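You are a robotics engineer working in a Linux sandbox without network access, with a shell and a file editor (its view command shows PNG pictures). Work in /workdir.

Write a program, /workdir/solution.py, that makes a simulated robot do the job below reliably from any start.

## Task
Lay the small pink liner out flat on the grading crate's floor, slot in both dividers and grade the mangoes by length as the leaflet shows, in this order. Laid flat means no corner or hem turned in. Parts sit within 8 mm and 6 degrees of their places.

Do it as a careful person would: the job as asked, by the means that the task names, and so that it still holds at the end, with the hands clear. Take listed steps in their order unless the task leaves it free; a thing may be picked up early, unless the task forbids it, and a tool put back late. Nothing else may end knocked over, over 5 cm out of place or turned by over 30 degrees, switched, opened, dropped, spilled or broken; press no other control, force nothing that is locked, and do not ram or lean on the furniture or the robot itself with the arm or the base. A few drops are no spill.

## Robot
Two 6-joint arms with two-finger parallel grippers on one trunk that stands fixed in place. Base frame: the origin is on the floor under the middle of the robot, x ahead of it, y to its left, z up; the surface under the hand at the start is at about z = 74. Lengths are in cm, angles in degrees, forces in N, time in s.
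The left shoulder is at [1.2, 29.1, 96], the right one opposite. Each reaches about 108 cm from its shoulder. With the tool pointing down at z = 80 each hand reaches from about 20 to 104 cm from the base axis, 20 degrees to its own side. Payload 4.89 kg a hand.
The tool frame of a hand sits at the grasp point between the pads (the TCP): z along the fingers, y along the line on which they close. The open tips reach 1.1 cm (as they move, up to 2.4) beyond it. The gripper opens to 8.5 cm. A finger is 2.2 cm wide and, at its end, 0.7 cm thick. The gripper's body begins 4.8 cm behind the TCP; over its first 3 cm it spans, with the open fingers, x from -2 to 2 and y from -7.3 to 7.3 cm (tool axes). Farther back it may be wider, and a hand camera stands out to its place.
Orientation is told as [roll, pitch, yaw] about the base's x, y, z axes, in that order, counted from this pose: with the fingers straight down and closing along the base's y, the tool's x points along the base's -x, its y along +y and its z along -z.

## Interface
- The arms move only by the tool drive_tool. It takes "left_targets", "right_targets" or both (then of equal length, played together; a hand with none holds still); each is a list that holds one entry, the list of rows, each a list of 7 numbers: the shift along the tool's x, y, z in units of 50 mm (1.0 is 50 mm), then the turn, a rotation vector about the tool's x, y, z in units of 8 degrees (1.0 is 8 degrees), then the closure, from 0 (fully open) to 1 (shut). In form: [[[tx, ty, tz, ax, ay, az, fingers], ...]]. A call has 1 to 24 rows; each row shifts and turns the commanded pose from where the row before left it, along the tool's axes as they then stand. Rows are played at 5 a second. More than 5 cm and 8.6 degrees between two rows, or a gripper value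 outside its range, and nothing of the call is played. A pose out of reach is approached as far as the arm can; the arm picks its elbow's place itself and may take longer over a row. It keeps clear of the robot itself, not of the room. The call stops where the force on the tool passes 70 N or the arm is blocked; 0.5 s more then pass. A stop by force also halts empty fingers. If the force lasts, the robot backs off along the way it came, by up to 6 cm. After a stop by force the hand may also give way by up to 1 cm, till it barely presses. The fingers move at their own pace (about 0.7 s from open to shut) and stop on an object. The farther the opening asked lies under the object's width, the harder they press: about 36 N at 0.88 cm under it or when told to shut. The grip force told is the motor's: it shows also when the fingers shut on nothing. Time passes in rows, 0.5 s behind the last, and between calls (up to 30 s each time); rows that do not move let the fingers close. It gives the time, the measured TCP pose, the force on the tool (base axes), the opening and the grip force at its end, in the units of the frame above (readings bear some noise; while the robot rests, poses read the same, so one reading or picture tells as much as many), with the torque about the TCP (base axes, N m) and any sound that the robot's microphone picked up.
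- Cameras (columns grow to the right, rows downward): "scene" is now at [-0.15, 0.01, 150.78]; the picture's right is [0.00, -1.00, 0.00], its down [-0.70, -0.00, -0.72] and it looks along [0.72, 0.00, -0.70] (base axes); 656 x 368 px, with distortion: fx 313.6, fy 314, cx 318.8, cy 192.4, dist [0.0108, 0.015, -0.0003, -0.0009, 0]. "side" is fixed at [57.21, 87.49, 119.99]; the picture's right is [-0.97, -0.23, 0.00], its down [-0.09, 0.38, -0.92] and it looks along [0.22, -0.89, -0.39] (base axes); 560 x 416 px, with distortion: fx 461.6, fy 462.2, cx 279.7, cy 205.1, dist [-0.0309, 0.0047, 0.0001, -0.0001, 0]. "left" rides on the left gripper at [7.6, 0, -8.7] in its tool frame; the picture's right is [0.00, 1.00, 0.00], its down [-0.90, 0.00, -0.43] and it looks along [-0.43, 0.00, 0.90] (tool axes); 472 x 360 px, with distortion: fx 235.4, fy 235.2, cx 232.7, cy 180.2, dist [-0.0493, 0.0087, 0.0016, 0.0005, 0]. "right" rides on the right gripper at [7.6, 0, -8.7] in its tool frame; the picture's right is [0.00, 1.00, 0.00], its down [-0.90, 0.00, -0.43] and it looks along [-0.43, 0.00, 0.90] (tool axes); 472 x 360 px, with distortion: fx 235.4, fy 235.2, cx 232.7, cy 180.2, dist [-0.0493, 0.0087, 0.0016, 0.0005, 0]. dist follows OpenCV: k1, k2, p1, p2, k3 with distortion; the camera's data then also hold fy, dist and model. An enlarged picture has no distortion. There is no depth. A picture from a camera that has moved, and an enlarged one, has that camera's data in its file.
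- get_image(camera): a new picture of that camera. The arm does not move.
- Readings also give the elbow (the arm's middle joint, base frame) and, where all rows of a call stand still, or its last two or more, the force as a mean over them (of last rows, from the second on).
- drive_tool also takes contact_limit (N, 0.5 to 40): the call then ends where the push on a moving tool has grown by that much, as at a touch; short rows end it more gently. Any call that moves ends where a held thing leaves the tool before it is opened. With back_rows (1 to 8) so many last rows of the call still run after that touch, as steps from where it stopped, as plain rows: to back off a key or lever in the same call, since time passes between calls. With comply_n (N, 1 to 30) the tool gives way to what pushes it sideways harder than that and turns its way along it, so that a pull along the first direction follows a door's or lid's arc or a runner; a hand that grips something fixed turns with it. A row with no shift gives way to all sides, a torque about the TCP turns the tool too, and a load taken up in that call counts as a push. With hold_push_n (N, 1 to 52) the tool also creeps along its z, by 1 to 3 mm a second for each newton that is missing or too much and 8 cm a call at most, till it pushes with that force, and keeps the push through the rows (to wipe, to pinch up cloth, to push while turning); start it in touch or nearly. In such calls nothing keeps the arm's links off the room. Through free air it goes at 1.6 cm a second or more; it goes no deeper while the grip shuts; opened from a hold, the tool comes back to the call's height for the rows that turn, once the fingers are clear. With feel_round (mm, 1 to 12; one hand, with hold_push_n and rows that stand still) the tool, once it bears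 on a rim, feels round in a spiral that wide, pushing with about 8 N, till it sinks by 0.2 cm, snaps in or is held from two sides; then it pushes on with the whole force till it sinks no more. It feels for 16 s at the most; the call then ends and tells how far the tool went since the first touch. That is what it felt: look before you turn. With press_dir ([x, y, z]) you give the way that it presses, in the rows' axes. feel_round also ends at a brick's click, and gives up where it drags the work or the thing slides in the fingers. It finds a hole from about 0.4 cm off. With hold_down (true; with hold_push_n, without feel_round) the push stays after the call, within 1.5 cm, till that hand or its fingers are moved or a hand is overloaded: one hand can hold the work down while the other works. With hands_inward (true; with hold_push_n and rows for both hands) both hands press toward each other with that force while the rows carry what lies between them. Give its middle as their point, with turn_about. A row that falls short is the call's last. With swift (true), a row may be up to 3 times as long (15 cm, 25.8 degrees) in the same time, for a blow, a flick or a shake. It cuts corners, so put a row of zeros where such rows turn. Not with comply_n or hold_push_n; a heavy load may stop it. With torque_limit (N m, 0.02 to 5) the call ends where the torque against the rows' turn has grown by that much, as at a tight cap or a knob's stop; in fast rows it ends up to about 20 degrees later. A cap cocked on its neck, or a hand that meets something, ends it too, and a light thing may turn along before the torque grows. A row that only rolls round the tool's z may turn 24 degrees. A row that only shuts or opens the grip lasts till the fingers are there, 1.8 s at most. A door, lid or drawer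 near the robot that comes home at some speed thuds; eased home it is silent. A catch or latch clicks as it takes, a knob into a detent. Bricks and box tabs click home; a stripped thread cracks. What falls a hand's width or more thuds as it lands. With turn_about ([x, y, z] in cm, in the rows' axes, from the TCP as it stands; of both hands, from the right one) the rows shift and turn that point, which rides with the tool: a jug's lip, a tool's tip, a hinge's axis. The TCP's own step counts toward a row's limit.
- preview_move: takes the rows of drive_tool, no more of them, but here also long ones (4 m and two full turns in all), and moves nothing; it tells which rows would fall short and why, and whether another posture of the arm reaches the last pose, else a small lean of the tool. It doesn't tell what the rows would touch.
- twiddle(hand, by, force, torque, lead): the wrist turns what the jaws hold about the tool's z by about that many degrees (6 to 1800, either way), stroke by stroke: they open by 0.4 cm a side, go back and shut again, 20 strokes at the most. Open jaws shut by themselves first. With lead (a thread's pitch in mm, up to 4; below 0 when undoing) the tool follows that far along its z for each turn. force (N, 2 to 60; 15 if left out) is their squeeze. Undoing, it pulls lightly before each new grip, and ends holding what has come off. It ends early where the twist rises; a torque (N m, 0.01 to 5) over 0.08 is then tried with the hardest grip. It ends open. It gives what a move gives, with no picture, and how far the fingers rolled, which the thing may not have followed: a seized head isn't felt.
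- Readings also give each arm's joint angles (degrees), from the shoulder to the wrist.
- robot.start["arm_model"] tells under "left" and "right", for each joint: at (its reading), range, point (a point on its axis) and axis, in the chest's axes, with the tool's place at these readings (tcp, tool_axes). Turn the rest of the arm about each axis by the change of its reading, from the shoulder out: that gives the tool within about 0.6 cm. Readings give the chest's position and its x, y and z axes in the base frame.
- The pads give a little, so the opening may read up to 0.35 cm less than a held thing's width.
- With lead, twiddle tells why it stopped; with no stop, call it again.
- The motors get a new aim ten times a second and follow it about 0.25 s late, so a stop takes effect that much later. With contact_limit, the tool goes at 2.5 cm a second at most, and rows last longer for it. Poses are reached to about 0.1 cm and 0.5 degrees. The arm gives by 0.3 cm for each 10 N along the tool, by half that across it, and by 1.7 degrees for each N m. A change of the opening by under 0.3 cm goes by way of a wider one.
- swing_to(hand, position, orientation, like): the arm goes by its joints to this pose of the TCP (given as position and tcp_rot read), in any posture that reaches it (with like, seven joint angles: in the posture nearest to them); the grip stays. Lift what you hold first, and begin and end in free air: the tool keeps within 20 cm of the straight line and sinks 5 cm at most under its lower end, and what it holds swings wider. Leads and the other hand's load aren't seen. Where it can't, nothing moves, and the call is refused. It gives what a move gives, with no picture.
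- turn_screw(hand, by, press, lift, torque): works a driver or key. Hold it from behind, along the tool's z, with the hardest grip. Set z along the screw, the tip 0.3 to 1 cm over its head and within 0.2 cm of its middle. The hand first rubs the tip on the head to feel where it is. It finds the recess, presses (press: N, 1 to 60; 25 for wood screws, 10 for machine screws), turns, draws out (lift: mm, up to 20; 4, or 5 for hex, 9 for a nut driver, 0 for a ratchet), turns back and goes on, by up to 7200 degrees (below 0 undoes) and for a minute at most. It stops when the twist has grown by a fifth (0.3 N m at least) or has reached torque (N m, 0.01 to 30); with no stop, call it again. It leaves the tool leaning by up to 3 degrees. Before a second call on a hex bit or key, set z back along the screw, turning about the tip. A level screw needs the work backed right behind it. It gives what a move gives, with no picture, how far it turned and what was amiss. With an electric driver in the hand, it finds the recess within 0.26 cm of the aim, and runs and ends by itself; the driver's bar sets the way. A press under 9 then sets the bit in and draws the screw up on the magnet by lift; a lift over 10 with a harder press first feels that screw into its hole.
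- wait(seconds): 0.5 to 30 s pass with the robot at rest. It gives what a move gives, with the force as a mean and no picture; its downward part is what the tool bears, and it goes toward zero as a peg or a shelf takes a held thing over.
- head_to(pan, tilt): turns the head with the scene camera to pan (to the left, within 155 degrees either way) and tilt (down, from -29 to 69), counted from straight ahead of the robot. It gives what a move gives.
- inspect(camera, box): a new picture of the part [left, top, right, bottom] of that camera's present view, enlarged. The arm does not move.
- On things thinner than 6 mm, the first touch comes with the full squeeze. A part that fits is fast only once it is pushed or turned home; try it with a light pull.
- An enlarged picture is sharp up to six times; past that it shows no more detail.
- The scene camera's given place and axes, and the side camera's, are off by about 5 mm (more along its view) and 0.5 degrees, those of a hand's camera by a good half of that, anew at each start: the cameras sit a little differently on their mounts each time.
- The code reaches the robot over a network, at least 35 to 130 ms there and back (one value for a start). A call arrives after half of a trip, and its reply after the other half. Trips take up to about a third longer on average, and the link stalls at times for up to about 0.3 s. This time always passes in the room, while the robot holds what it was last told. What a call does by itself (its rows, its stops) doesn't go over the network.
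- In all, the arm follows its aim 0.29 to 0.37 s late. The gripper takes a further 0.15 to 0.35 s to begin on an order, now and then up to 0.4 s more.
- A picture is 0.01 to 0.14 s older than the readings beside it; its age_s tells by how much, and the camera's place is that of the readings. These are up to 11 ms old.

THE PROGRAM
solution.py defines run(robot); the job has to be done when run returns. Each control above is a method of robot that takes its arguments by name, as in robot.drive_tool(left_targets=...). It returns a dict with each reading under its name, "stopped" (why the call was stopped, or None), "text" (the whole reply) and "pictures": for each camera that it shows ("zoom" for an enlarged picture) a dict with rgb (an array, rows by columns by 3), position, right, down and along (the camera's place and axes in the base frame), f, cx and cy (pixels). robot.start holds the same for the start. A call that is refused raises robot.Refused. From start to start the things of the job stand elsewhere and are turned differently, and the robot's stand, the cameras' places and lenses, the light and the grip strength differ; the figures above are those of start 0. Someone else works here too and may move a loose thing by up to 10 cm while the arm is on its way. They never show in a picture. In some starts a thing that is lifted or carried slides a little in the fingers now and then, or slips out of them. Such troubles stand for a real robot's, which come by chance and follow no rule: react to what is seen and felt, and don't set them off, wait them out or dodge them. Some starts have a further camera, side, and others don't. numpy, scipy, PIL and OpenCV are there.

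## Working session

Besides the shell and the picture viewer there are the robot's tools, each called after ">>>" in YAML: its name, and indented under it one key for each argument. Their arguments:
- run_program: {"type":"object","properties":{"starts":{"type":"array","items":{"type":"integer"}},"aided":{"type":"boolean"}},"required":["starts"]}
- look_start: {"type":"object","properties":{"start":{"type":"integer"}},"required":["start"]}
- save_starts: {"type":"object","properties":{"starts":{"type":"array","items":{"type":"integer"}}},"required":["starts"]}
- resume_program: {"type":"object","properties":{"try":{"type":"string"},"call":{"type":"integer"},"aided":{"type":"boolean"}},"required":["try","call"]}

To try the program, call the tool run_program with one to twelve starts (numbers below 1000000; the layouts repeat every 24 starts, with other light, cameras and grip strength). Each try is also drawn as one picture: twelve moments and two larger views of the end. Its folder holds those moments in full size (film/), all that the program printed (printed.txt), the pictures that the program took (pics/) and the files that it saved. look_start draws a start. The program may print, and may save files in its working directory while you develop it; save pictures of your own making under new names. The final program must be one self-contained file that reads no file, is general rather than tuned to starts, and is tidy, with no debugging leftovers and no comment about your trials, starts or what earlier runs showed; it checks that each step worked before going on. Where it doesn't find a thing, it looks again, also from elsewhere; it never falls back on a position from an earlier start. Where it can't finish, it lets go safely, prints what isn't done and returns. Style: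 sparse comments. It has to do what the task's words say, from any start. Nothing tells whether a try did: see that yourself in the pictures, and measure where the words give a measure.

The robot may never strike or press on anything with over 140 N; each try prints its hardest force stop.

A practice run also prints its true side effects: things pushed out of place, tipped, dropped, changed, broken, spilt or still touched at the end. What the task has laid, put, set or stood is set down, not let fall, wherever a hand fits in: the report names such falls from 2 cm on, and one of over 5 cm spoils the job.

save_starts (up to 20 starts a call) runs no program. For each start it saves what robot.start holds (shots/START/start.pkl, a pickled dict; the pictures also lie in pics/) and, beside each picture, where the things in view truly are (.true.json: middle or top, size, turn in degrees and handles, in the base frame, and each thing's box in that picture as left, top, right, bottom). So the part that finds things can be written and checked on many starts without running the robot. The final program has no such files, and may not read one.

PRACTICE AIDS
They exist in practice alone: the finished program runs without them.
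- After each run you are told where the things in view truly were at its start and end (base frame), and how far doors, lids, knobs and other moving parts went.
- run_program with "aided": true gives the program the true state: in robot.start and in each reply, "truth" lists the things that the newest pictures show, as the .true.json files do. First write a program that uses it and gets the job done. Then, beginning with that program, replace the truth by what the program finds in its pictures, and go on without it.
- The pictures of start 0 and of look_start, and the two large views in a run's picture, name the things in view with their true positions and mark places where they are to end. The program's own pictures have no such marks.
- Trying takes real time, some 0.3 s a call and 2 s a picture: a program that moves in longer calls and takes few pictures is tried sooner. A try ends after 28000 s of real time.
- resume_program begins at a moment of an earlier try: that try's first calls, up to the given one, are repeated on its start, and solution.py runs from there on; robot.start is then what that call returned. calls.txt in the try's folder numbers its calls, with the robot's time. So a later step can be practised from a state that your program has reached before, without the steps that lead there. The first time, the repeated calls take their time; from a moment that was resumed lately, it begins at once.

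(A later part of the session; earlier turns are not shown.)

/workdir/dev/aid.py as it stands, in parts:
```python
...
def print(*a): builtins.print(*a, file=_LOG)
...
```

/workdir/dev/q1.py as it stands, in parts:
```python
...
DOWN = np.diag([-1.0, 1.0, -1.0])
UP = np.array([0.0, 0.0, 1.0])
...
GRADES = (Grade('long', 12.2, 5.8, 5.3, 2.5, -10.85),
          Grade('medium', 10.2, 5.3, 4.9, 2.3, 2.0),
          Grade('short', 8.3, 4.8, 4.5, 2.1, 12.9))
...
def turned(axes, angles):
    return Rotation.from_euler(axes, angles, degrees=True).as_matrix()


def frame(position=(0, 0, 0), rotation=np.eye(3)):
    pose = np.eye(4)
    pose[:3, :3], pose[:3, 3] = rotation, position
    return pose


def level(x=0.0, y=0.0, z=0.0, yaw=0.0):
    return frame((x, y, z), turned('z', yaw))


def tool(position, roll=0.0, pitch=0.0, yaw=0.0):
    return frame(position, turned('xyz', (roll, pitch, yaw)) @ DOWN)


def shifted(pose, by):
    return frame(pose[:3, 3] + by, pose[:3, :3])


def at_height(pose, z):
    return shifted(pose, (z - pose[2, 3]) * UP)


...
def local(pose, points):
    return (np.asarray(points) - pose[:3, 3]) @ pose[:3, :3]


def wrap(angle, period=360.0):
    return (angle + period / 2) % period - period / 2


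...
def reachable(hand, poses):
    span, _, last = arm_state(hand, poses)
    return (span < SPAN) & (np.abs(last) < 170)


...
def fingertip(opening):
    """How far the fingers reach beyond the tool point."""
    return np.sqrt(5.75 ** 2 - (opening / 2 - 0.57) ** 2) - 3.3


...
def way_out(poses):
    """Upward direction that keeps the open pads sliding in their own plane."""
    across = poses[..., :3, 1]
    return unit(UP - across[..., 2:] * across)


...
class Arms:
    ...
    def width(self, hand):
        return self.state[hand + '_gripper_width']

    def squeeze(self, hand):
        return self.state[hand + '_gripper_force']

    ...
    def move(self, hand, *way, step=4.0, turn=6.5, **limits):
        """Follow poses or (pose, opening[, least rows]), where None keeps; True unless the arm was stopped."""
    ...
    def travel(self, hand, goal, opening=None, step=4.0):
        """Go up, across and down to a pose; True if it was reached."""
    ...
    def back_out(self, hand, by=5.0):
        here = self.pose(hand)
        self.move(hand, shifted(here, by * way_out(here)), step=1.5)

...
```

```bash
cd /workdir; ls runs/023_start1; grep -h -i "grip" runs/023_start*/log.txt runs/023_start*/printed.txt 2>/dev/null | head -70 | cut -c1-150; sed -n 25,40p runs/031_start21/log.txt | cut -c1-200
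```

```text
calls.txt
film
film.png
log.pkl
log.txt
pics
printed.txt
solution.py
divider grip 0.38
divider grip 0.4
divider grip 0.41
divider grip 0.39
divider grip 0.38
divider grip 0.42
divider grip 0.41
divider grip 0.41
divider grip 0.38
divider grip 0.4
divider grip 0.4
divider grip 0.44
divider grip 0.4
  127 c55 p15 see_crate (79.10 -2.98 0.0 -90.2) err[-0.02 0.10 0.00 -0.2]  sup 0.59 seen 0.83
  127 c55 p15 slot_filled (False, '(79.06 0.83 79.5 -0.2) err[-10.44 -21.27 0.45 -0.2] cra t0')
  127 c55 p15 slot_filled (False, '(79.01 -10.92 79.5 -0.2) err[-10.49 -33.02 0.45 -0.2] cra t0')
  138 c61 p17 see_spare_dividers []
  140 c63 p18 see_spare_dividers []
  142 c65 p19 see_spare_dividers []
  152 c69 p20 see_spare_dividers []
  153   ! left call 70 travel 'stopped in row 2 (left hand): the force on the tool passed its limit at 102 N (the readings are from after th  [53.0, -38.75, 102.59] [1.7, 2.7, -2.0]
  153 c71 p21 see_spare_dividers []
  156 c74 p22 see_spare_dividers []
  164 c77 p23 see_spare_dividers []
  166 c79 p24 see_spare_dividers []
  170 c82 p25 see_spare_dividers []
  185 c90 p28 see_spare_dividers ['(89.55 21.97 79.1 0.1) err[0.05 -0.13 0.00 0.1] cra t0', '(89.64 25.62 79.1 -0.2) err[0.14 -0.08 0.00 -0.2] cra t0']
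  185 c90 p28 divider_hop ('left', 7.9, -0.33)
  190 c92 p28 touch take_divider left 0.12 F [0.3, -0.2, 0.1]
```

```bash
cd /workdir; for r in runs/02[0-3]_start*; do echo -n "$r: "; grep -h " take" $r/printed.txt | awk '{printf "%s/%s ", $3,$4}'; echo; done; ls dev/*.py | head -50; grep -l "broken" -r runs/*/*.txt | head
```

```text
runs/020_start0: 
runs/020_start13: 
runs/020_start16: 
runs/020_start6: 
runs/020_start7: 
runs/020_start9: 
runs/021_start0: 
runs/021_start13: 
runs/021_start16: 
runs/021_start6: 
runs/021_start7: 
runs/021_start9: 
runs/022_start0: 
runs/022_start13: 
runs/022_start16: 
runs/022_start6: 
runs/022_start7: 
runs/022_start9: 
runs/023_start1: 
runs/023_start11: 
runs/023_start13: 
runs/023_start16: 
runs/023_start19: 
runs/023_start2: 
runs/023_start4: 
runs/023_start6: 
runs/023_start7: 
runs/023_start9: 
dev/aid.py
dev/ba.py
dev/base.py
dev/dbg.py
dev/dry.py
dev/ds.py
dev/e1.py
dev/e2.py
dev/e3.py
dev/ed.py
dev/exp.py
dev/g.py
dev/g2.py
dev/g3.py
dev/g4.py
dev/jumps.py
dev/lg.py
dev/mont.py
dev/p1.py
dev/p2a.py
dev/p2b.py
dev/p3.py
dev/q1.py
dev/q2.py
dev/q3.py
dev/sum.py
dev/t_all.py
dev/t_all2.py
dev/t_cal.py
dev/t_crate.py
dev/t_div.py
dev/t_h.py
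dev/t_held.py
dev/t_lin.py
dev/t_lin2.py
dev/t_look.py
dev/t_mango.py
dev/t_mango2.py
dev/t_q.py
dev/t_sc.py
dev/t_shape.py
dev/t_x.py
dev/tr.py
dev/util.py
dev/vt.py
dev/which.py
```

```bash
cd /workdir; for r in runs/02[0-3]_start*; do echo -n "$r: "; grep -h " take" $r/log.txt | awk '{printf "%s/%s ", $3,$4}'; grep -c "left the tool" $r/log.txt; done; for r in 019_start4 026_start13 027_start6 028_start6 029_start6; do echo "== $r"; head -c 1500 runs/$r/printed.txt; done
```

```text
runs/020_start0: runs/020_start13: runs/020_start16: runs/020_start6: runs/020_start7: runs/020_start9: runs/021_start0: runs/021_start13: runs/021_start16: runs/021_start6: runs/021_start7: runs/021_start9: runs/022_start0: runs/022_start13: runs/022_start16: runs/022_start6: runs/022_start7: runs/022_start9: runs/023_start1: 5.28/12.2 5.34/15.0 5.32/12.2 4.92/14.8 4.77/9.1 4.82/13.4 4.98/15.3 4.99/15.2 4.86/10.8 4.38/13.4 4.33/14.9 4.4/13.9 4.41/13.5 0
runs/023_start11: 5.19/11.4 5.23/12.5 0
runs/023_start13: 5.22/9.4 5.26/9.9 5.21/9.6 5.07/4.5 5.21/12.1 4.7/8.8 4.78/11.8 4.88/15.4 4.74/11.0 4.81/12.5 0
runs/023_start16: 0
runs/023_start19: 5.39/14.8 5.31/13.4 5.33/12.8 0
runs/023_start2: 0
runs/023_start4: 0
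runs/023_start6: 5.33/11.9 5.37/13.9 5.43/14.3 5.36/13.6 4.86/12.7 4.88/11.8 4.68/4.4 4.95/14.4 4.91/14.9 4.81/12.8 4.8/11.2 4.34/13.0 4.37/11.3 0
runs/023_start7: 5.24/13.2 5.26/12.5 5.28/10.5 5.25/13.8 5.28/13.2 0
runs/023_start9: 0
== 019_start4
hang   tcp [-10.9  -0.3  42.1] near [-10.2 -10.3  42.8] [-9.6  9.7 45.3] far [11.4 -7.6 18. ] [ 9.1 13.1 18.5] mid [ 0.   1.3 31. ] 0.67
hang   tcp [-10.9  -0.3  42.1] near [-10.2 -10.3  42.8] [-9.6  9.7 45.3] far [11.4 -7.6 18. ] [ 9.1 13.1 18.5] mid [ 0.   1.3 31. ] 0.67
pre    tcp [-6.2 -2.9 35. ] near [ -5.4 -13.   35.7] [-4.9  7.  38.2] far [ 16.2 -10.1  10.9] [13.7 10.6 11.3] mid [ 4.7 -1.3 23.9] 0.67
first  tcp [-5.  -3.  24.9] near [ -4.2 -13.   25.5] [-3.8  7.  28. ] far [ 17.4 -10.1   0.8] [15.  10.5  1.3] mid [ 5.9 -1.3 13.8] 0.67
way    tcp [-7.8  0.1 21.8] near [ -7.8 -10.   21.7] [-9.9 10.4 21.2] far [16.6 -7.5  0. ] [14.2 12.   0. ] mid [ 3.7  1.2 11.1] 0.73
way    tcp [-10.2   0.1  18.8] near [-10.7 -10.   18. ] [-13.   10.1  17. ] far [16.4 -7.7  0. ] [14.2 12.   0. ] mid [2.1 1.1 9.1] 0.78
way    tcp [-12.2  -0.2  15.8] near [-13.  -10.2  14.7] [-15.2   9.7  13.3] far [15.9 -8.9  0. ] [14.2 12.   0. ] mid [0.8 0.6 7.3] 0.87
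way    tcp [-13.3   0.1  12.8] near [-14.4  -9.9  11.3] [-17.2   7.7   7.4] far [16.2 -8.8  0. ] [14.3 12.   0. ] mid [0.2 0.5 5.4] 0.87
open   tcp [-13.3   0.1  12.8] near [-15.1  -9.8  10.2] [-15.8  10.2  10.4] far [15.9 -9.   0. ] [15.1 11.9  0. ] mid [0.2 0.8 5.1] 0.93
pivot  tcp [-14.2   0.   13.6] near [-15.3 -11.3   0. ] [-16.8   9.3   0.6] far [17.6 -9.   0. ] [16.1 11.9  0. ] mid [0.4 0.2 0.2] 1.0
lift   tcp [-14.2  -0.1  18.2] near [-15.3 -11.3   0. ] [-16.8   9.3   0.6] far [17.6 -9.   0. ] [16.1 11.9  0. ] mid [0.4 0.2 0.2] 1.== 026_start13
taken
== 027_start6
start liner [83.02 -8.   74.8 ] 75.2 div [83.9, -15.9, 79.5] 0 0.0 tool [83.94 -4.15 96.12] [-0.3, 0.5, -0.4]
3 liner [83.02 -8.   74.8 ] 75.2 div [83.9, -15.9, 79.5] 0 0.0 tool [83.92 -4.3  99.13] [0.0, -0.2, -0.8]
1.0 liner [83.02 -8.   74.8 ] 75.2 div [83.9, -15.9, 79.5] 0 0.0 tool [83.94 -4.08 97.25] [0.6, -0.3, -0.2]
0.7 liner [83.02 -8.   74.8 ] 75.2 div [83.9, -15.9, 79.5] 0 0.0 tool [83.95 -4.07 96.82] [0.3, -0.6, -1.1]
0.5 liner [83.02 -8.   74.8 ] 75.2 div [83.9, -15.9, 79.5] 0 0.0 tool [83.94 -4.18 96.71] [-0.7, 0.1, -0.9]
0.35 liner [83.02 -8.   74.8 ] 75.2 div [83.9, -15.9, 79.5] 0 0.0 tool [83.95 -4.18 96.48] [-0.3, 0.5, -1.0]
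0.2 liner [83.02 -8.   74.8 ] 75.2 div [83.9, -15.9, 79.5] 0 0.0 tool [83.95 -4.17 96.33] [0.1, -0.4, -1.0]
0.1 liner [83.02 -8.   74.8 ] 75.2 div [83.9, -15.9, 79.5] 0 0.0 tool [83.95 -4.17 96.34] [-0.1, -0.9, -0.8]
0 liner [83.02 -8.   74.8 ] 75.2 div [83.9, -15.9, 79.5] 0 0.0 tool [83.95 -4.18 96.14] [-0.5, -0.5, -0.4]
-0.1 liner [83.02 -8.   74.8 ] 75.2 div [83.9, -15.9, 79.5] 0 0.0 tool [83.96 -4.07 96.03] [0.4, -0.1, 0.5]
-0.2 liner [83.02 -8.   74.8 ] 75.2 div [83.9, -15.9, 79.5] 0 0.0 tool [83.86 -4.18 95.98] [-0.8, -0.2, -1.1]
open liner [83.02 -8.   74.8 ] 75.2 div [83.9, -15.9, 79.5] 0 0.0 tool [83.86 -4.17 95.99] [-0.2, 0.3, 0.7]
up liner [83.02 -8.   74.8 ] 75.2 div [83.9, -15.9, 79.5] 0 0.0 tool [ 83.84  -4.12 103.87] [-1.1, -0.1, 0.0]
== 028_start6
start liner [83.92 -8.   74.8 ] 75.3 div [83.9, -15.9, 91.8] 1 0.0 tool [ 80.94 -15.94  95.96] [-0.3, 0.5, -0.3]
3 liner [83.92 -8.   74.8 ] 75.3 div [83.9, -15.9, 82.5] 1 0.0 tool [ 80.9  -15.9   86.64] [0.0, -0.2, -0.8]
1.0 liner [83.92 -8.   74.8 ] 75.3 div [83.8, -15.9, 80.5] 1 0.0 tool [ 80.78 -15.91  84.7 ] [0.6, -0.3, -0.1]
0.7 liner [83.92 -8.   74.8 ] 75.3 div [84.0, -15.9, 80.2] 1 0.0 tool [ 81.05 -15.9   84.38] [0.4, -0.6, -1.3]
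0.5 liner [83.92 -8.   74.8 ] 75.3 div [83.9, -16.0, 80.1] 1 0.0 tool [ 80.93 -16.    84.29] [-0.7, 0.4, -0.8]
0.35 liner [83.92 -8.   74.8 ] 75.3 div [83.9, -16.0, 79.9] 1 0.0 tool [ 80.93 -15.99  84.03] [-0.3, 0.6, -1.1]
0.2 liner [83.92 -8.   74.8 ] 75.3 div [83.9, -16.0, 79.7] 1 0.0 tool [ 80.94 -15.98  83.87] [0.2, 0.7, -0.8]
0.1 liner [83.92 -8.   74.8 ] 75.3 div [84.0, -15.9, 79.6] 1 0.0 tool [ 81.02 -15.88  83.74] [0.9, 0.9, -0.5]
0 liner [83.88 -8.   74.8 ] 75.3 div [83.9, -15.9, 79.6] 0 0.0 tool [ 80.92 -15.93  83.79] [-0.9, 2.1, -0.1]
-0.1 liner [83.75 -8.   74.8 ] 75.2 div [83.9, -15.9, 79.5] 0 0.0 tool [ 80.93 -15.97  83.71] [0.4, -0.4, 2.0]
-0.2 liner [82.75 -7.93 74.85] 75.8 div [83.9, -15.9, 79.5] 0 0.0 tool [ 80.92 -15.93  83.71] [0.3, -0.5, 4.5]
open liner [82.8  -7.93 74.85] 75.5 div [84.0, -15.9, 79.5] 0 0.0 tool [ 80.93 -15.91  83.67] [0.3, -0.6, -0.5]
up liner [82.8  -7.93 74.85] 75.5 div [84.0, -15.9, 79.5] 0 0.0 tool [ 80.84 -15.93  91.39] [0.1, 1.1, -1.3]
== 029_start6
start liner [83.92 -8.   74.8 ] 75.3 div [83.9, -15.9, 91.8] 1 0.0 tool [ 80.94 -15.94  95.96] [-0.3, 0.5, -0.3]
3 liner [83.92 -8.   74.8 ] 75.3 div [83.9, -15.9, 82.5] 1 0.0 tool [ 80.9  -15.9   86.64] [0.0, -0.2, -0.8]
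0.25 liner [83.92 -8.   74.8 ] 75.3 div [83.9, -15.9, 79.9] 1 0.0 tool [ 80.88 -15.9   84.03] [0.6, -0.3, -0.2]
open liner [83.98 -8.   74.8 ] 75.2 div [83.9, -15.9, 79.5] 0 0.0 tool [ 80.87 -15.91  84.04] [0.3, 0.1, 0.6]
up liner [83.98 -8.   74.8 ] 75.2 div [83.9, -15.9, 79.5] 0 0.0 tool [ 80.89 -15.89  92.01] [0.1, -0.2, -0.2]
later liner [83.98 -8.   74.8 ] 75.2 div [83.9, -15.9, 79.5] 0 0.0 tool [ 80.89 -15.89  92.01] [0.1, -0.2, -0.2]grep: runs/020_start0/log.txt: No such file or directory
grep: runs/020_start0/log.txt: No such file or directory
grep: runs/020_start13/log.txt: No such file or directory
grep: runs/020_start13/log.txt: No such file or directory
grep: runs/020_start16/log.txt: No such file or directory
grep: runs/020_start16/log.txt: No such file or directory
grep: runs/020_start6/log.txt: No such file or directory
grep: runs/020_start6/log.txt: No such file or directory
grep: runs/020_start7/log.txt: No such file or directory
grep: runs/020_start7/log.txt: No such file or directory
grep: runs/020_start9/log.txt: No such file or directory
grep: runs/020_start9/log.txt: No such file or directory
grep: runs/021_start0/log.txt: No such file or directory
grep: runs/021_start0/log.txt: No such file or directory
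grep: runs/021_start13/log.txt: No such file or directory
grep: runs/021_start13/log.txt: No such file or directory
grep: runs/021_start16/log.txt: No such file or directory
grep: runs/021_start16/log.txt: No such file or directory
grep: runs/021_start6/log.txt: No such file or directory
grep: runs/021_start6/log.txt: No such file or directory
grep: runs/021_start7/log.txt: No such file or directory
grep: runs/021_start7/log.txt: No such file or directory
grep: runs/021_start9/log.txt: No such file or directory
grep: runs/021_start9/log.txt: No such file or directory
grep: runs/022_start0/log.txt: No such file or directory
grep: runs/022_start0/log.txt: No such file or directory
grep: runs/022_start13/log.txt: No such file or directory
grep: runs/022_start13/log.txt: No such file or directory
grep: runs/022_start16/log.txt: No such file or directory
grep: runs/022_start16/log.txt: No such file or directory
grep: runs/022_start6/log.txt: No such file or directory
grep: runs/022_start6/log.txt: No such file or directory
grep: runs/022_start7/log.txt: No such file or directory
grep: runs/022_start7/log.txt: No such file or directory
grep: runs/022_start9/log.txt: No such file or directory
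grep: runs/022_start9/log.txt: No such file or directory
```

```bash
cd /workdir; cat > dev/x1.py <<'E'


def run(robot):
    arms = Arms(robot); T0 = [t for t in robot.start['truth'] if 'mango' in t['name']]
    def now(i, p):
        ts = [t for t in arms.state.get('truth', []) if 'mango' in t['name']]
        t = min(ts, key=lambda t: np.hypot(*(np.array(t['centre'][:2]) - p[:2]))) if ts else None
        return 'w%.2f F%.1f' % (arms.width('right'), arms.squeeze('right')) + (' t%d z%.1f y%.1f' % (t['tilt'], t['centre'][2], t['centre'][1]) if t else '') + (' STOP' if arms.state['stopped'] else '')
    depths = [0.5, 0.65, 0.8, 0.95, 1.1, 1.25, 1.4, 1.6, 1.8]
    seed = int(abs(robot.start['right_position'][0]) * 100)
    order = np.random.default_rng(seed).permutation(9)
    count = {}
    for i, t in enumerate(T0):
        g = [g for g in GRADES if t['name'].startswith(g.name)][0]; k = count[g.name] = count.get(g.name, -1) + 1
        pose = level(*t['centre'], wrap(t['yaw'], 180)); d = depths[order[i]]
        for pitch in (0, -12, -24):
            grasp = frame((0, 0, 0), turned('y', pitch) @ DOWN); grasp[:3, 3] = (1.4 - fingertip(g.width - 0.3)) * grasp[:3, 2]
            if reachable('right', at_height(pose @ grasp, 86)): break
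        else: continue
        P = pose @ grasp
        arms.move('right', at_height(arms.pose('right'), max(86, arms.pose('right')[2, 3])), (at_height(P, 86), g.width + 1), step=4)
        arms.state = {**arms.state, 'truth': robot.get_image(camera='right')['truth']} if i in (0, 3, 6) or True else arms.state
        arms.move('right', P, step=2); out = [now(i, P[:3, 3])]
        arms.move('right', (None, g.width + 0.1)); out.append(now(i, P[:3, 3]))
        arms.move('right', (None, g.width - d)); out.append(now(i, P[:3, 3]))
        arms.state = robot.wait(seconds=3); out.append(now(i, P[:3, 3]))
        arms.move('right', (None, g.width + 1)); out.append(now(i, P[:3, 3]))
        print(g.name + str(k), 'd', d, 'asked %.2f' % (g.width - d), ' | '.join(out))
    arms.move('right', at_height(arms.pose('right'), 92))
E
cat dev/q1.py dev/x1.py > solution.py
```

```text
(no output)
```

>>> run_program:
  starts: [0,16,21]
  aided: true

```text
start 0: the program ran to its end; ended at 103 s after 57 calls; force stops 0; side effects: grade long0 broken; grade medium1 broken; picture: runs/032_start0/film.png
truly, at the start (base frame, cm): small pink liner middle [80.0, 40.5, 74.1], its own corners [[63.9, 29.5, 74.0], [96.8, 30.7, 74.0], [96.1, 51.5, 74.0], [63.1, 50.4, 74.0]], 100% lying open; grading crate's floor top [79.0, -3.0, 74.8], turned -90.0 degrees; crate divider middle [88.2, 25.7, 79.1], turned -6.0 degrees; crate divider middle [87.8, 22.1, 79.1], turned -6.0 degrees; long netted mango middle [69.4, -30.0, 76.5], turned 7.0 degrees; long netted mango middle [96.4, -39.7, 76.5], turned 174.0 degrees; long netted mango middle [80.7, -50.7, 76.5], turned -21.0 degrees; medium netted mango middle [84.3, -30.4, 76.3], turned -176.0 degrees; medium netted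 mango middle [68.1, -39.0, 76.3], turned -3.0 degrees; medium netted mango middle [98.2, -51.1, 76.3], turned 7.0 degrees; short netted mango middle [105.5, -20.4, 76.1], turned 14.0 degrees; short netted mango middle [80.2, -39.7, 76.1], turned 180.0 degrees; short netted mango middle [65.8, -50.4, 76.1], turned 164.0 degrees; grading crate middle [79.0, -3.0, 79.5], turned -90.0 degrees
truly, at the end (base frame, cm): small pink liner middle [80.0, 40.5, 74.1], its own corners [[63.9, 29.5, 74.0], [96.8, 30.7, 74.0], [96.1, 51.5, 74.0], [63.1, 50.4, 74.0]], 100% lying open; grading crate's floor top [79.0, -3.0, 74.8], turned -90.0 degrees; crate divider middle [88.2, 25.7, 79.1], turned -6.0 degrees; crate divider middle [87.8, 22.1, 79.1], turned -6.0 degrees; long netted mango middle [69.4, -30.0, 76.5], turned 7.0 degrees; long netted mango middle [96.4, -39.6, 76.5], turned 174.0 degrees; long netted mango middle [80.7, -50.8, 76.5], turned -21.0 degrees; medium netted mango middle [84.3, -30.3, 76.3], turned -176.0 degrees; medium netted mango middle [68.1, -39.0, 76.3], turned -3.0 degrees; medium netted mango middle [98.2, -51.2, 76.3], turned 6.0 degrees; short netted mango middle [105.5, -20.4, 76.1], turned 14.0 degrees; short netted mango middle [80.2, -39.6, 76.1], turned 180.0 degrees; short netted mango middle [65.8, -50.4, 76.1], turned 164.0 degrees; grading crate middle [79.0, -3.0, 79.5], turned -90.0 degrees
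long0 d 1.6 asked 4.20 w6.80 F0.1 t6 z76.5 y-30.0 | w5.92 F0.1 t6 z76.5 y-30.0 | w4.71 F18.2 t6 z76.5 y-30.0 | w4.71 F18.3 t6 z76.5 y-30.0 | w6.76 F0.0 t6 z76.5 y-30.0
long1 d 0.95 asked 4.85 w6.76 F0.0 t6 z76.5 y-39.7 | w5.85 F0.2 t6 z76.5 y-39.7 | w5.23 F12.5 t6 z76.5 y-39.6 | w5.23 F12.2 t6 z76.5 y-39.6 | w6.79 F0.0 t6 z76.5 y-39.6
long2 d 0.5 asked 5.30 w6.79 F0.0 t6 z76.5 y-50.7 | w5.87 F0.1 t6 z76.5 y-50.8 | w5.50 F5.1 t6 z76.5 y-50.8 | w5.50 F4.5 t6 z76.5 y-50.8 | w6.84 F0.1 t6 z76.5 y-50.8
medium0 d 1.25 asked 4.05 w6.32 F0.0 t6 z76.3 y-30.4 | w5.42 F0.0 t6 z76.3 y-30.4 | w4.57 F15.7 t6 z76.3 y-30.3 | w4.57 F16.3 t6 z76.3 y-30.4 | w6.29 F0.1 t6 z76.3 y-30.3
medium1 d 1.4 asked 3.90 w6.29 F0.1 t6 z76.3 y-39.0 | w5.42 F0.0 t6 z76.3 y-39.0 | w4.44 F17.1 t6 z76.3 y-39.0 | w4.44 F16.4 t6 z76.3 y-39.0 | w6.26 F0.1 t6 z76.3 y-39.0
medium2 d 1.1 asked 4.20 w6.26 F0.0 t6 z76.3 y-51.1 | w5.34 F0.9 t6 z76.3 y-51.1 | w4.67 F16.8 t6 z76.3 y-51.2 | w4.67 F16.2 t6 z76.3 y-51.2 | w6.34 F0.0 t6 z76.3 y-51.2
short1 d 0.8 asked 4.00 w5.79 F0.1 t16 z76.1 y-39.7 | w4.90 F0.2 t16 z76.1 y-39.6 | w4.51 F16.1 t16 z76.1 y-39.6 | w4.51 F16.1 t16 z76.1 y-39.6 | w5.77 F0.1 t16 z76.1 y-39.6
short2 d 0.65 asked 4.15 w5.77 F0.0 t16 z76.1 y-50.4 | w4.89 F0.6 t16 z76.1 y-50.4 | w4.54 F12.6 t16 z76.1 y-50.4 | w4.54 F13.2 t16 z76.1 y-50.4 | w5.77 F0.1 t16 z76.1 y-50.4

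start 16: the program ran to its end; ended at 116 s after 64 calls; force stops 0; side effects: grade long0 broken; grade long1 broken; grade medium2 broken; grade short1 broken; grade short2 broken; picture: runs/032_start16/film.png
truly, at the start (base frame, cm): small pink liner middle [80.0, 40.5, 74.1], its own corners [[63.9, 29.5, 74.0], [96.8, 30.7, 74.0], [96.1, 51.5, 74.0], [63.1, 50.4, 74.0]], 100% lying open; grading crate's floor top [80.1, -4.1, 74.8], turned -179.0 degrees; crate divider middle [76.3, 18.9, 79.1], turned 9.0 degrees; crate divider middle [76.8, 15.3, 79.1], turned 9.0 degrees; long netted mango middle [69.2, -27.8, 76.5], turned 24.0 degrees; long netted mango middle [96.2, -39.5, 76.5], turned 176.0 degrees; long netted mango middle [80.3, -47.8, 76.5], turned -3.0 degrees; medium netted mango middle [83.6, -28.6, 76.3], turned 173.0 degrees; medium netted mango middle [67.9, -38.3, 76.3], turned -3.0 degrees; medium netted mango middle [98.0, -51.4, 76.3], turned 8.0 degrees; short netted mango middle [102.2, -28.0, 76.1], turned -33.0 degrees; short netted mango middle [80.1, -38.0, 76.1], turned 178.0 degrees; short netted mango middle [65.1, -49.0, 76.1], turned 175.0 degrees; divider holder middle [76.5, 17.1, 75.1], turned 9.0 degrees; grading crate middle [80.1, -4.1, 79.5], turned -179.0 degrees
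truly, at the end (base frame, cm): small pink liner middle [80.0, 40.5, 74.1], its own corners [[63.9, 29.5, 74.0], [96.8, 30.7, 74.0], [96.1, 51.5, 74.0], [63.1, 50.4, 74.0]], 100% lying open; grading crate's floor top [80.1, -4.1, 74.8], turned -179.0 degrees; crate divider middle [76.3, 18.9, 79.1], turned 9.0 degrees; crate divider middle [76.8, 15.3, 79.1], turned 9.0 degrees; long netted mango middle [69.3, -28.0, 76.5], turned 24.0 degrees; long netted mango middle [96.3, -39.3, 76.5], turned 176.0 degrees; long netted mango middle [80.3, -48.0, 76.5], turned -3.0 degrees; medium netted mango middle [83.7, -28.4, 76.3], turned 172.0 degrees; medium netted mango middle [67.9, -38.3, 76.3], turned -3.0 degrees; medium netted mango middle [98.0, -51.4, 76.3], turned 8.0 degrees; short netted mango middle [102.1, -28.2, 76.1], turned -35.0 degrees; short netted mango middle [80.2, -38.0, 76.1], turned 179.0 degrees; short netted mango middle [65.1, -48.9, 76.1], turned 174.0 degrees; divider holder middle [76.5, 17.1, 75.1], turned 9.0 degrees; grading crate middle [80.1, -4.1, 79.5], turned -179.0 degrees
long0 d 1.8 asked 4.00 w6.84 F0.1 t6 z76.5 y-27.8 | w5.92 F0.2 t5 z76.5 y-27.9 | w4.81 F21.2 t6 z76.5 y-28.0 | w4.59 F19.3 t6 z76.5 y-28.0 | w6.85 F0.0 t6 z76.5 y-28.0
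long1 d 1.6 asked 4.20 w6.85 F0.0 t6 z76.5 y-39.5 | w5.96 F0.2 t6 z76.5 y-39.5 | w4.67 F16.6 t6 z76.5 y-39.3 | w4.67 F16.3 t6 z76.5 y-39.3 | w6.78 F0.1 t6 z76.5 y-39.3
long2 d 0.65 asked 5.15 w6.78 F0.1 t6 z76.5 y-47.8 | w5.92 F0.3 t6 z76.5 y-47.9 | w5.39 F7.5 t6 z76.5 y-48.0 | w5.39 F7.7 t6 z76.5 y-48.0 | w6.74 F0.0 t6 z76.5 y-48.0
medium0 d 0.5 asked 4.80 w6.25 F0.0 t6 z76.3 y-28.6 | w5.34 F0.0 t6 z76.3 y-28.5 | w5.01 F5.3 t6 z76.3 y-28.4 | w5.01 F5.0 t6 z76.3 y-28.4 | w6.22 F0.1 t6 z76.3 y-28.4
medium1 d 0.8 asked 4.50 w6.22 F0.2 t6 z76.3 y-38.3 | w5.38 F0.2 t6 z76.3 y-38.3 | w4.81 F11.4 t6 z76.3 y-38.3 | w4.81 F10.9 t6 z76.3 y-38.3 | w6.26 F0.0 t6 z76.3 y-38.3
medium2 d 1.4 asked 3.90 w6.26 F0.1 t6 z76.3 y-51.4 | w5.40 F0.0 t6 z76.3 y-51.4 | w4.43 F14.6 t6 z76.3 y-51.4 | w4.43 F17.4 t6 z76.3 y-51.4 | w6.32 F0.0 t6 z76.3 y-51.4
short0 d 0.95 asked 3.85 w5.82 F0.0 t16 z76.1 y-28.0 | w4.91 F0.2 t16 z76.1 y-28.2 | w4.33 F14.0 t16 z76.1 y-28.2 | w4.33 F14.2 t16 z76.1 y-28.2 | w5.81 F0.1 t16 z76.1 y-28.2
short1 d 1.25 asked 3.55 w5.81 F0.1 t16 z76.1 y-38.0 | w4.93 F0.1 t14 z76.1 y-38.1 | w4.08 F15.1 t14 z76.1 y-38.1 | w4.08 F15.3 t14 z76.1 y-38.1 | w5.75 F0.0 t16 z76.1 y-38.0
short2 d 1.1 asked 3.70 w5.75 F0.1 t16 z76.1 y-49.0 | w4.94 F1.0 t17 z76.1 y-48.9 | w4.22 F17.6 t17 z76.1 y-48.9 | w4.22 F17.0 t17 z76.1 y-48.9 | w5.83 F0.1 t16 z76.1 y-48.9

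start 21: the program ran to its end; ended at 117 s after 64 calls; force stops 2, the hardest at 90 N; side effects: grade long1 broken; grade short0 broken; grade short1 broken; picture: runs/032_start21/film.png
truly, at the start (base frame, cm): small pink liner middle [80.0, 40.5, 74.1], its own corners [[63.9, 29.5, 74.0], [96.9, 30.6, 74.0], [96.1, 51.5, 74.0], [63.2, 50.4, 74.0]], 100% lying open; grading crate's floor top [79.0, -3.0, 74.8], turned -90.0 degrees; crate divider middle [89.5, 25.7, 79.1], turned 0.0 degrees; crate divider middle [89.5, 22.1, 79.1], turned 0.0 degrees; long netted mango middle [68.5, -28.5, 76.5], turned -2.0 degrees; long netted mango middle [95.7, -39.3, 76.5], turned 175.0 degrees; long netted mango middle [80.8, -49.6, 76.5], turned -1.0 degrees; medium netted mango middle [81.7, -27.9, 76.3], turned -180.0 degrees; medium netted mango middle [66.8, -38.6, 76.3], turned -15.0 degrees; medium netted mango middle [101.3, -49.4, 76.3], turned 29.0 degrees; short netted mango middle [95.7, -30.4, 76.1], turned 2.0 degrees; short netted mango middle [79.2, -40.0, 76.1], turned -173.0 degrees; short netted mango middle [67.0, -51.2, 76.1], turned 175.0 degrees
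truly, at the end (base frame, cm): small pink liner middle [80.0, 40.5, 74.1], its own corners [[63.9, 29.5, 74.0], [96.9, 30.6, 74.0], [96.1, 51.5, 74.0], [63.2, 50.4, 74.0]], 100% lying open; grading crate's floor top [79.2, -2.1, 74.8], turned -90.0 degrees; crate divider middle [89.5, 25.7, 79.1], turned 0.0 degrees; crate divider middle [89.5, 22.1, 79.1], turned 0.0 degrees; long netted mango middle [68.5, -28.5, 76.5], turned -2.0 degrees; long netted mango middle [95.7, -39.2, 76.5], turned 175.0 degrees; long netted mango middle [80.8, -49.6, 76.5], turned -1.0 degrees; medium netted mango middle [81.7, -27.9, 76.3], turned -180.0 degrees; medium netted mango middle [66.8, -38.7, 76.3], turned -15.0 degrees; medium netted mango middle [101.4, -49.6, 76.3], turned 28.0 degrees; short netted mango middle [95.7, -30.3, 76.1], turned 2.0 degrees; short netted mango middle [79.3, -39.9, 76.1], turned -173.0 degrees; short netted mango middle [67.0, -51.3, 76.1], turned 175.0 degrees
long0 d 1.4 asked 4.40 w6.79 F0.1 t6 z76.5 y-28.5 STOP | w5.88 F0.0 t6 z76.5 y-28.5 | w4.40 F0.2 t6 z76.5 y-28.5 | w4.40 F0.1 t6 z76.5 y-28.5 | w6.80 F0.0 t6 z76.5 y-28.5
long1 d 1.6 asked 4.20 w6.80 F0.0 t6 z76.5 y-39.3 | w5.88 F0.1 t6 z76.5 y-39.3 | w4.58 F17.6 t6 z76.5 y-39.3 | w4.58 F17.3 t6 z76.5 y-39.3 | w6.76 F0.1 t6 z76.5 y-39.2
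long2 d 0.95 asked 4.85 w6.76 F0.0 t6 z76.5 y-49.6 | w5.83 F0.0 t6 z76.5 y-49.6 | w5.23 F13.4 t6 z76.5 y-49.6 | w5.23 F14.0 t6 z76.5 y-49.6 | w6.80 F0.1 t6 z76.5 y-49.6
medium0 d 0.5 asked 4.80 w6.28 F0.1 t6 z76.3 y-27.9 STOP | w5.42 F0.2 t6 z76.3 y-27.9 | w4.81 F0.0 t6 z76.3 y-27.9 | w4.81 F0.1 t6 z76.3 y-27.9 | w6.29 F0.1 t6 z76.3 y-27.9
medium1 d 0.8 asked 4.50 w6.29 F0.1 t6 z76.3 y-38.6 | w5.40 F0.8 t6 z76.3 y-38.6 | w4.84 F13.5 t6 z76.3 y-38.7 | w4.84 F13.2 t6 z76.3 y-38.7 | w6.28 F0.0 t6 z76.3 y-38.7
medium2 d 1.1 asked 4.20 w6.28 F0.1 t6 z76.3 y-49.4 | w5.39 F0.1 t6 z76.3 y-49.5 | w4.67 F15.5 t6 z76.3 y-49.6 | w4.67 F15.9 t6 z76.3 y-49.6 | w6.26 F0.1 t6 z76.3 y-49.6
short0 d 1.8 asked 3.00 w5.75 F0.0 t16 z76.1 y-30.4 | w4.92 F0.7 t15 z76.1 y-30.3 | w3.67 F28.6 t14 z76.1 y-30.2 | w3.67 F21.5 t14 z76.1 y-30.2 | w5.82 F0.1 t16 z76.1 y-30.3
short1 d 1.25 asked 3.55 w5.82 F0.2 t16 z76.1 y-40.0 | w4.93 F0.0 t17 z76.1 y-39.9 | w4.06 F19.6 t16 z76.1 y-39.9 | w4.06 F18.5 t16 z76.1 y-39.9 | w5.79 F0.0 t16 z76.1 y-39.9
short2 d 0.65 asked 4.15 w5.79 F0.0 t16 z76.1 y-51.2 | w4.93 F0.4 t16 z76.1 y-51.2 | w4.53 F9.9 t16 z76.1 y-51.3 | w4.53 F10.7 t16 z76.1 y-51.3 | w5.80 F0.1 t16 z76.1 y-51.3
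```

```bash
cd /workdir; cat > dev/x1.py <<'E'


def run(robot):
    arms = Arms(robot); T0 = [t for t in robot.start['truth'] if 'mango' in t['name']]
    out = []
    for k in range(6):
        arms.move('right', (None, 6.8, 2))
        arms.move('right', *[(None, v) for v in np.linspace(6.8, 5.6, 7)[1:]]); a = arms.width('right')
        arms.move('right', (None, None, 1)); b = arms.width('right')
        arms.move('right', (None, None, 2)); out.append('%.2f %.2f %.2f;' % (a, b, arms.width('right')))
    print('air ramp', *out)
    def now(p):
        ts = [t for t in arms.state.get('truth', []) if 'mango' in t['name']]
        t = min(ts, key=lambda t: np.hypot(*(np.array(t['centre'][:2]) - p[:2]))) if ts else None
        return t
    for i, t in enumerate(T0):
        g = [g for g in GRADES if t['name'].startswith(g.name)][0]
        if t['centre'][0] > 90 or t['centre'][1] > -33: continue
        arms.travel('right', tool((*t['centre'][:2], 92)), g.width + 1); robot.get_image(camera='right'); out = []
        for roll in (22, 22, -22, -22, 0):
            pose = level(*t['centre'], t['yaw']); flip = 0 if abs(t['yaw']) < 90 else 180
            grasp = frame((0, 0, 0), turned('zx', (flip, roll)) @ DOWN); grasp[:3, 3] = (1.0 - fingertip(g.width - 0.3)) * grasp[:3, 2]
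            P = pose @ grasp
            arms.move('right', shifted(P, 6 * way_out(P)), step=2); arms.move('right', (P, None, 3), step=2)
            arms.move('right', (None, g.width + 0.1)); arms.move('right', (None, g.width - 0.65))
            s = 'r%d w%.2f F%.1f t%d' % (roll, arms.width('right'), arms.squeeze('right'), now(P[:3, 3])['tilt'])
            ok = arms.move('right', shifted(P, 3 * UP), (None, None, 10), step=1.5)
            s += ' up F%.1f t%d%s' % (arms.squeeze('right'), now(P[:3, 3])['tilt'], '' if ok else ' STOP')
            arms.move('right', P, step=0.6); arms.move('right', (None, g.width + 0.5)); arms.back_out('right', 6)
            t2 = now(P[:3, 3]); s += ' -> t%d %s %.0f' % (t2['tilt'], local(pose, t2['centre'])[:2].round(1), wrap(t2['yaw'] - t['yaw'])); t = t2
            out.append(s); arms.move('right', (None, g.width + 1))
        print(g.name, ' | '.join(out))
    arms.move('right', at_height(arms.pose('right'), 92))
E
cat dev/q1.py dev/x1.py > solution.py
```

```text
(no output)
```

>>> run_program:
  starts: [0,16]
  aided: true

```text
start 0: the program ran to its end; ended at 366 s after 213 calls; force stops 0; side effects: none; picture: runs/033_start0/film.png
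truly, at the start (base frame, cm): small pink liner middle [80.0, 40.5, 74.1], its own corners [[63.9, 29.5, 74.0], [96.8, 30.7, 74.0], [96.1, 51.5, 74.0], [63.1, 50.4, 74.0]], 100% lying open; grading crate's floor top [79.0, -3.0, 74.8], turned -90.0 degrees; crate divider middle [88.2, 25.7, 79.1], turned -6.0 degrees; crate divider middle [87.8, 22.1, 79.1], turned -6.0 degrees; long netted mango middle [69.4, -30.0, 76.5], turned 7.0 degrees; long netted mango middle [96.4, -39.7, 76.5], turned 174.0 degrees; long netted mango middle [80.7, -50.7, 76.5], turned -21.0 degrees; medium netted mango middle [84.3, -30.4, 76.3], turned -176.0 degrees; medium netted mango middle [68.1, -39.0, 76.3], turned -3.0 degrees; medium netted mango middle [98.2, -51.1, 76.3], turned 7.0 degrees; short netted mango middle [105.5, -20.4, 76.1], turned 14.0 degrees; short netted mango middle [80.2, -39.7, 76.1], turned 180.0 degrees; short netted mango middle [65.8, -50.4, 76.1], turned 164.0 degrees; grading crate middle [79.0, -3.0, 79.5], turned -90.0 degrees
truly, at the end (base frame, cm): small pink liner middle [80.0, 40.5, 74.1], its own corners [[63.9, 29.5, 74.0], [96.8, 30.7, 74.0], [96.1, 51.5, 74.0], [63.1, 50.4, 74.0]], 100% lying open; grading crate's floor top [79.0, -3.0, 74.8], turned -90.0 degrees; crate divider middle [88.2, 25.7, 79.1], turned -6.0 degrees; crate divider middle [87.8, 22.1, 79.1], turned -6.0 degrees; long netted mango middle [69.4, -29.5, 76.5], turned 4.0 degrees; long netted mango middle [96.4, -39.7, 76.5], turned 174.0 degrees; long netted mango middle [80.7, -50.7, 76.5], turned -22.0 degrees; medium netted mango middle [84.5, -30.2, 76.3], turned -180.0 degrees; medium netted mango middle [68.1, -39.3, 76.3], turned -4.0 degrees; medium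 netted mango middle [98.2, -51.1, 76.3], turned 7.0 degrees; short netted mango middle [105.5, -20.4, 76.1], turned 14.0 degrees; short netted mango middle [80.2, -39.6, 76.1], turned -179.0 degrees; short netted mango middle [65.5, -50.5, 76.1], turned 162.0 degrees; grading crate middle [79.0, -3.0, 79.5], turned -90.0 degrees
air ramp 5.65 5.65 5.65; 5.65 5.65 5.65; 5.64 5.64 5.64; 5.65 5.65 5.65; 5.65 5.65 5.65; 5.64 5.64 5.64;
long r22 w5.46 F9.0 t5 up F9.4 t5 -> t6 [0.1 0. ] 0 | r22 w5.43 F9.4 t5 up F9.2 t5 -> t6 [ 0.  -0.1] -1 | r-22 w5.45 F10.5 t5 up F10.8 t5 -> t6 [-0.2  0. ] 0 | r-22 w5.43 F9.7 t5 up F9.4 t6 -> t6 [0.1 0.1] 0 | r0 w5.41 F7.0 t6 up F6.3 t6 -> t6 [ 0.  -0.1] 0
medium r22 w5.00 F12.4 t6 up F12.1 t6 -> t6 [ 0.  -0.1] -1 | r22 w4.97 F11.0 t6 up F11.1 t5 -> t6 [-0.1 -0.1] 0 | r-22 w5.02 F11.1 t6 up F10.4 t6 -> t6 [0.1 0. ] 0 | r-22 w5.01 F11.8 t6 up F11.7 t6 -> t6 [0. 0.] 0 | r0 w4.90 F8.8 t6 up F8.2 t6 -> t6 [ 0.  -0.1] 0
short r22 w4.54 F12.2 t16 up F12.4 t16 -> t16 [-0.1 -0.1] 0 | r22 w4.54 F11.4 t16 up F11.2 t16 -> t16 [-0.1 -0.1] 0 | r-22 w4.30 F5.8 t17 up F5.9 t17 -> t16 [0.1 0.1] 0 | r-22 w4.37 F6.4 t16 up F6.6 t16 -> t16 [0.  0.1] 0 | r0 w4.62 F12.7 t16 up F12.8 t15 -> t16 [ 0.1 -0.1] 1
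short r22 w4.55 F12.4 t16 up F12.6 t16 -> t16 [0. 0.] 0 | r22 w4.50 F11.0 t16 up F11.2 t16 -> t16 [-0.1  0.1] -1 | r-22 w4.35 F6.1 t16 up F6.2 t17 -> t16 [0.2 0.1] 0 | r-22 w4.31 F6.5 t17 up F6.3 t18 -> t16 [0. 0.] 0 | r0 w4.55 F12.7 t16 up F12.7 t16 -> t16 [0.2 0.1] -1

start 16: the program ran to its end; ended at 341 s after 214 calls; force stops 0; side effects: none; picture: runs/033_start16/film.png
truly, at the start (base frame, cm): small pink liner middle [80.0, 40.5, 74.1], its own corners [[63.9, 29.5, 74.0], [96.8, 30.7, 74.0], [96.1, 51.5, 74.0], [63.1, 50.4, 74.0]], 100% lying open; grading crate's floor top [80.1, -4.1, 74.8], turned -179.0 degrees; crate divider middle [76.3, 18.9, 79.1], turned 9.0 degrees; crate divider middle [76.8, 15.3, 79.1], turned 9.0 degrees; long netted mango middle [69.2, -27.8, 76.5], turned 24.0 degrees; long netted mango middle [96.2, -39.5, 76.5], turned 176.0 degrees; long netted mango middle [80.3, -47.8, 76.5], turned -3.0 degrees; medium netted mango middle [83.6, -28.6, 76.3], turned 173.0 degrees; medium netted mango middle [67.9, -38.3, 76.3], turned -3.0 degrees; medium netted mango middle [98.0, -51.4, 76.3], turned 8.0 degrees; short netted mango middle [102.2, -28.0, 76.1], turned -33.0 degrees; short netted mango middle [80.1, -38.0, 76.1], turned 178.0 degrees; short netted mango middle [65.1, -49.0, 76.1], turned 175.0 degrees; divider holder middle [76.5, 17.1, 75.1], turned 9.0 degrees; grading crate middle [80.1, -4.1, 79.5], turned -179.0 degrees
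truly, at the end (base frame, cm): small pink liner middle [80.0, 40.5, 74.1], its own corners [[63.9, 29.5, 74.0], [96.8, 30.7, 74.0], [96.1, 51.5, 74.0], [63.1, 50.4, 74.0]], 100% lying open; grading crate's floor top [80.1, -4.1, 74.8], turned -179.0 degrees; crate divider middle [76.3, 18.9, 79.1], turned 9.0 degrees; crate divider middle [76.8, 15.3, 79.1], turned 9.0 degrees; long netted mango middle [69.2, -27.8, 76.5], turned 24.0 degrees; long netted mango middle [96.2, -39.5, 76.5], turned 176.0 degrees; long netted mango middle [79.9, -47.9, 76.5], turned -5.0 degrees; medium netted mango middle [83.6, -28.6, 76.3], turned 173.0 degrees; medium netted mango middle [68.1, -38.3, 76.3], turned -2.0 degrees; medium netted mango middle [98.0, -51.4, 76.3], turned 8.0 degrees; short netted mango middle [102.2, -28.0, 76.1], turned -33.0 degrees; short netted mango middle [80.4, -37.7, 76.1], turned 180.0 degrees; short netted mango middle [64.7, -49.1, 76.1], turned 175.0 degrees; divider holder middle [76.5, 17.1, 75.1], turned 9.0 degrees; grading crate middle [80.1, -4.1, 79.5], turned -179.0 degrees
air ramp 5.66 5.66 5.66; 5.67 5.67 5.67; 5.56 5.56 5.56; 5.56 5.56 5.56; 5.53 5.53 5.53; 5.64 5.64 5.64;
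long r22 w5.46 F10.1 t5 up F10.2 t5 -> t6 [-0.1 -0.1] -1 | r22 w5.44 F9.3 t5 up F8.8 t5 -> t6 [0. 0.] -1 | r-22 w5.49 F9.6 t5 up F9.5 t5 -> t6 [0.1 0. ] 1 | r-22 w5.47 F10.9 t5 up F10.6 t5 -> t6 [-0.1  0.1] -1 | r0 w5.41 F8.0 t6 up F7.7 t6 -> t6 [-0.2 -0. ] 0
medium r22 w4.92 F8.7 t5 up F8.7 t5 -> t6 [ 0.1 -0.1] 0 | r22 w4.90 F9.0 t6 up F8.2 t6 -> t6 [-0.1 -0. ] 0 | r-22 w4.90 F10.1 t6 up F10.4 t6 -> t6 [-0.1  0.2] 0 | r-22 w4.91 F9.4 t6 up F9.9 t6 -> t6 [0.3 0. ] 1 | r0 w4.90 F5.9 t6 up F6.0 t6 -> t6 [ 0.  -0.1] 0
short r22 w4.53 F11.5 t16 up F11.5 t16 -> t16 [-0.1 -0.1] 1 | r22 w4.52 F11.7 t16 up F11.1 t16 -> t16 [-0.2 -0. ] -1 | r-22 w4.35 F6.1 t17 up F5.0 t17 -> t16 [-0.1 -0. ] 1 | r-22 w4.36 F5.6 t17 up F5.6 t17 -> t16 [0.1 0. ] 0 | r0 w4.52 F12.1 t16 up F12.2 t16 -> t16 [ 0.  -0.2] 1
short r22 w4.43 F10.2 t16 up F10.1 t16 -> t16 [ 0.3 -0.1] -1 | r22 w4.43 F9.2 t16 up F10.3 t16 -> t16 [-0.1 -0. ] 1 | r-22 w4.31 F3.9 t17 up F4.3 t17 -> t16 [-0.2  0.1] 0 | r-22 w4.31 F4.9 t17 up F5.0 t17 -> t16 [0.4 0. ] 1 | r0 w4.51 F13.1 t17 up F12.6 t18 -> t16 [-0.   0.1] -1
```

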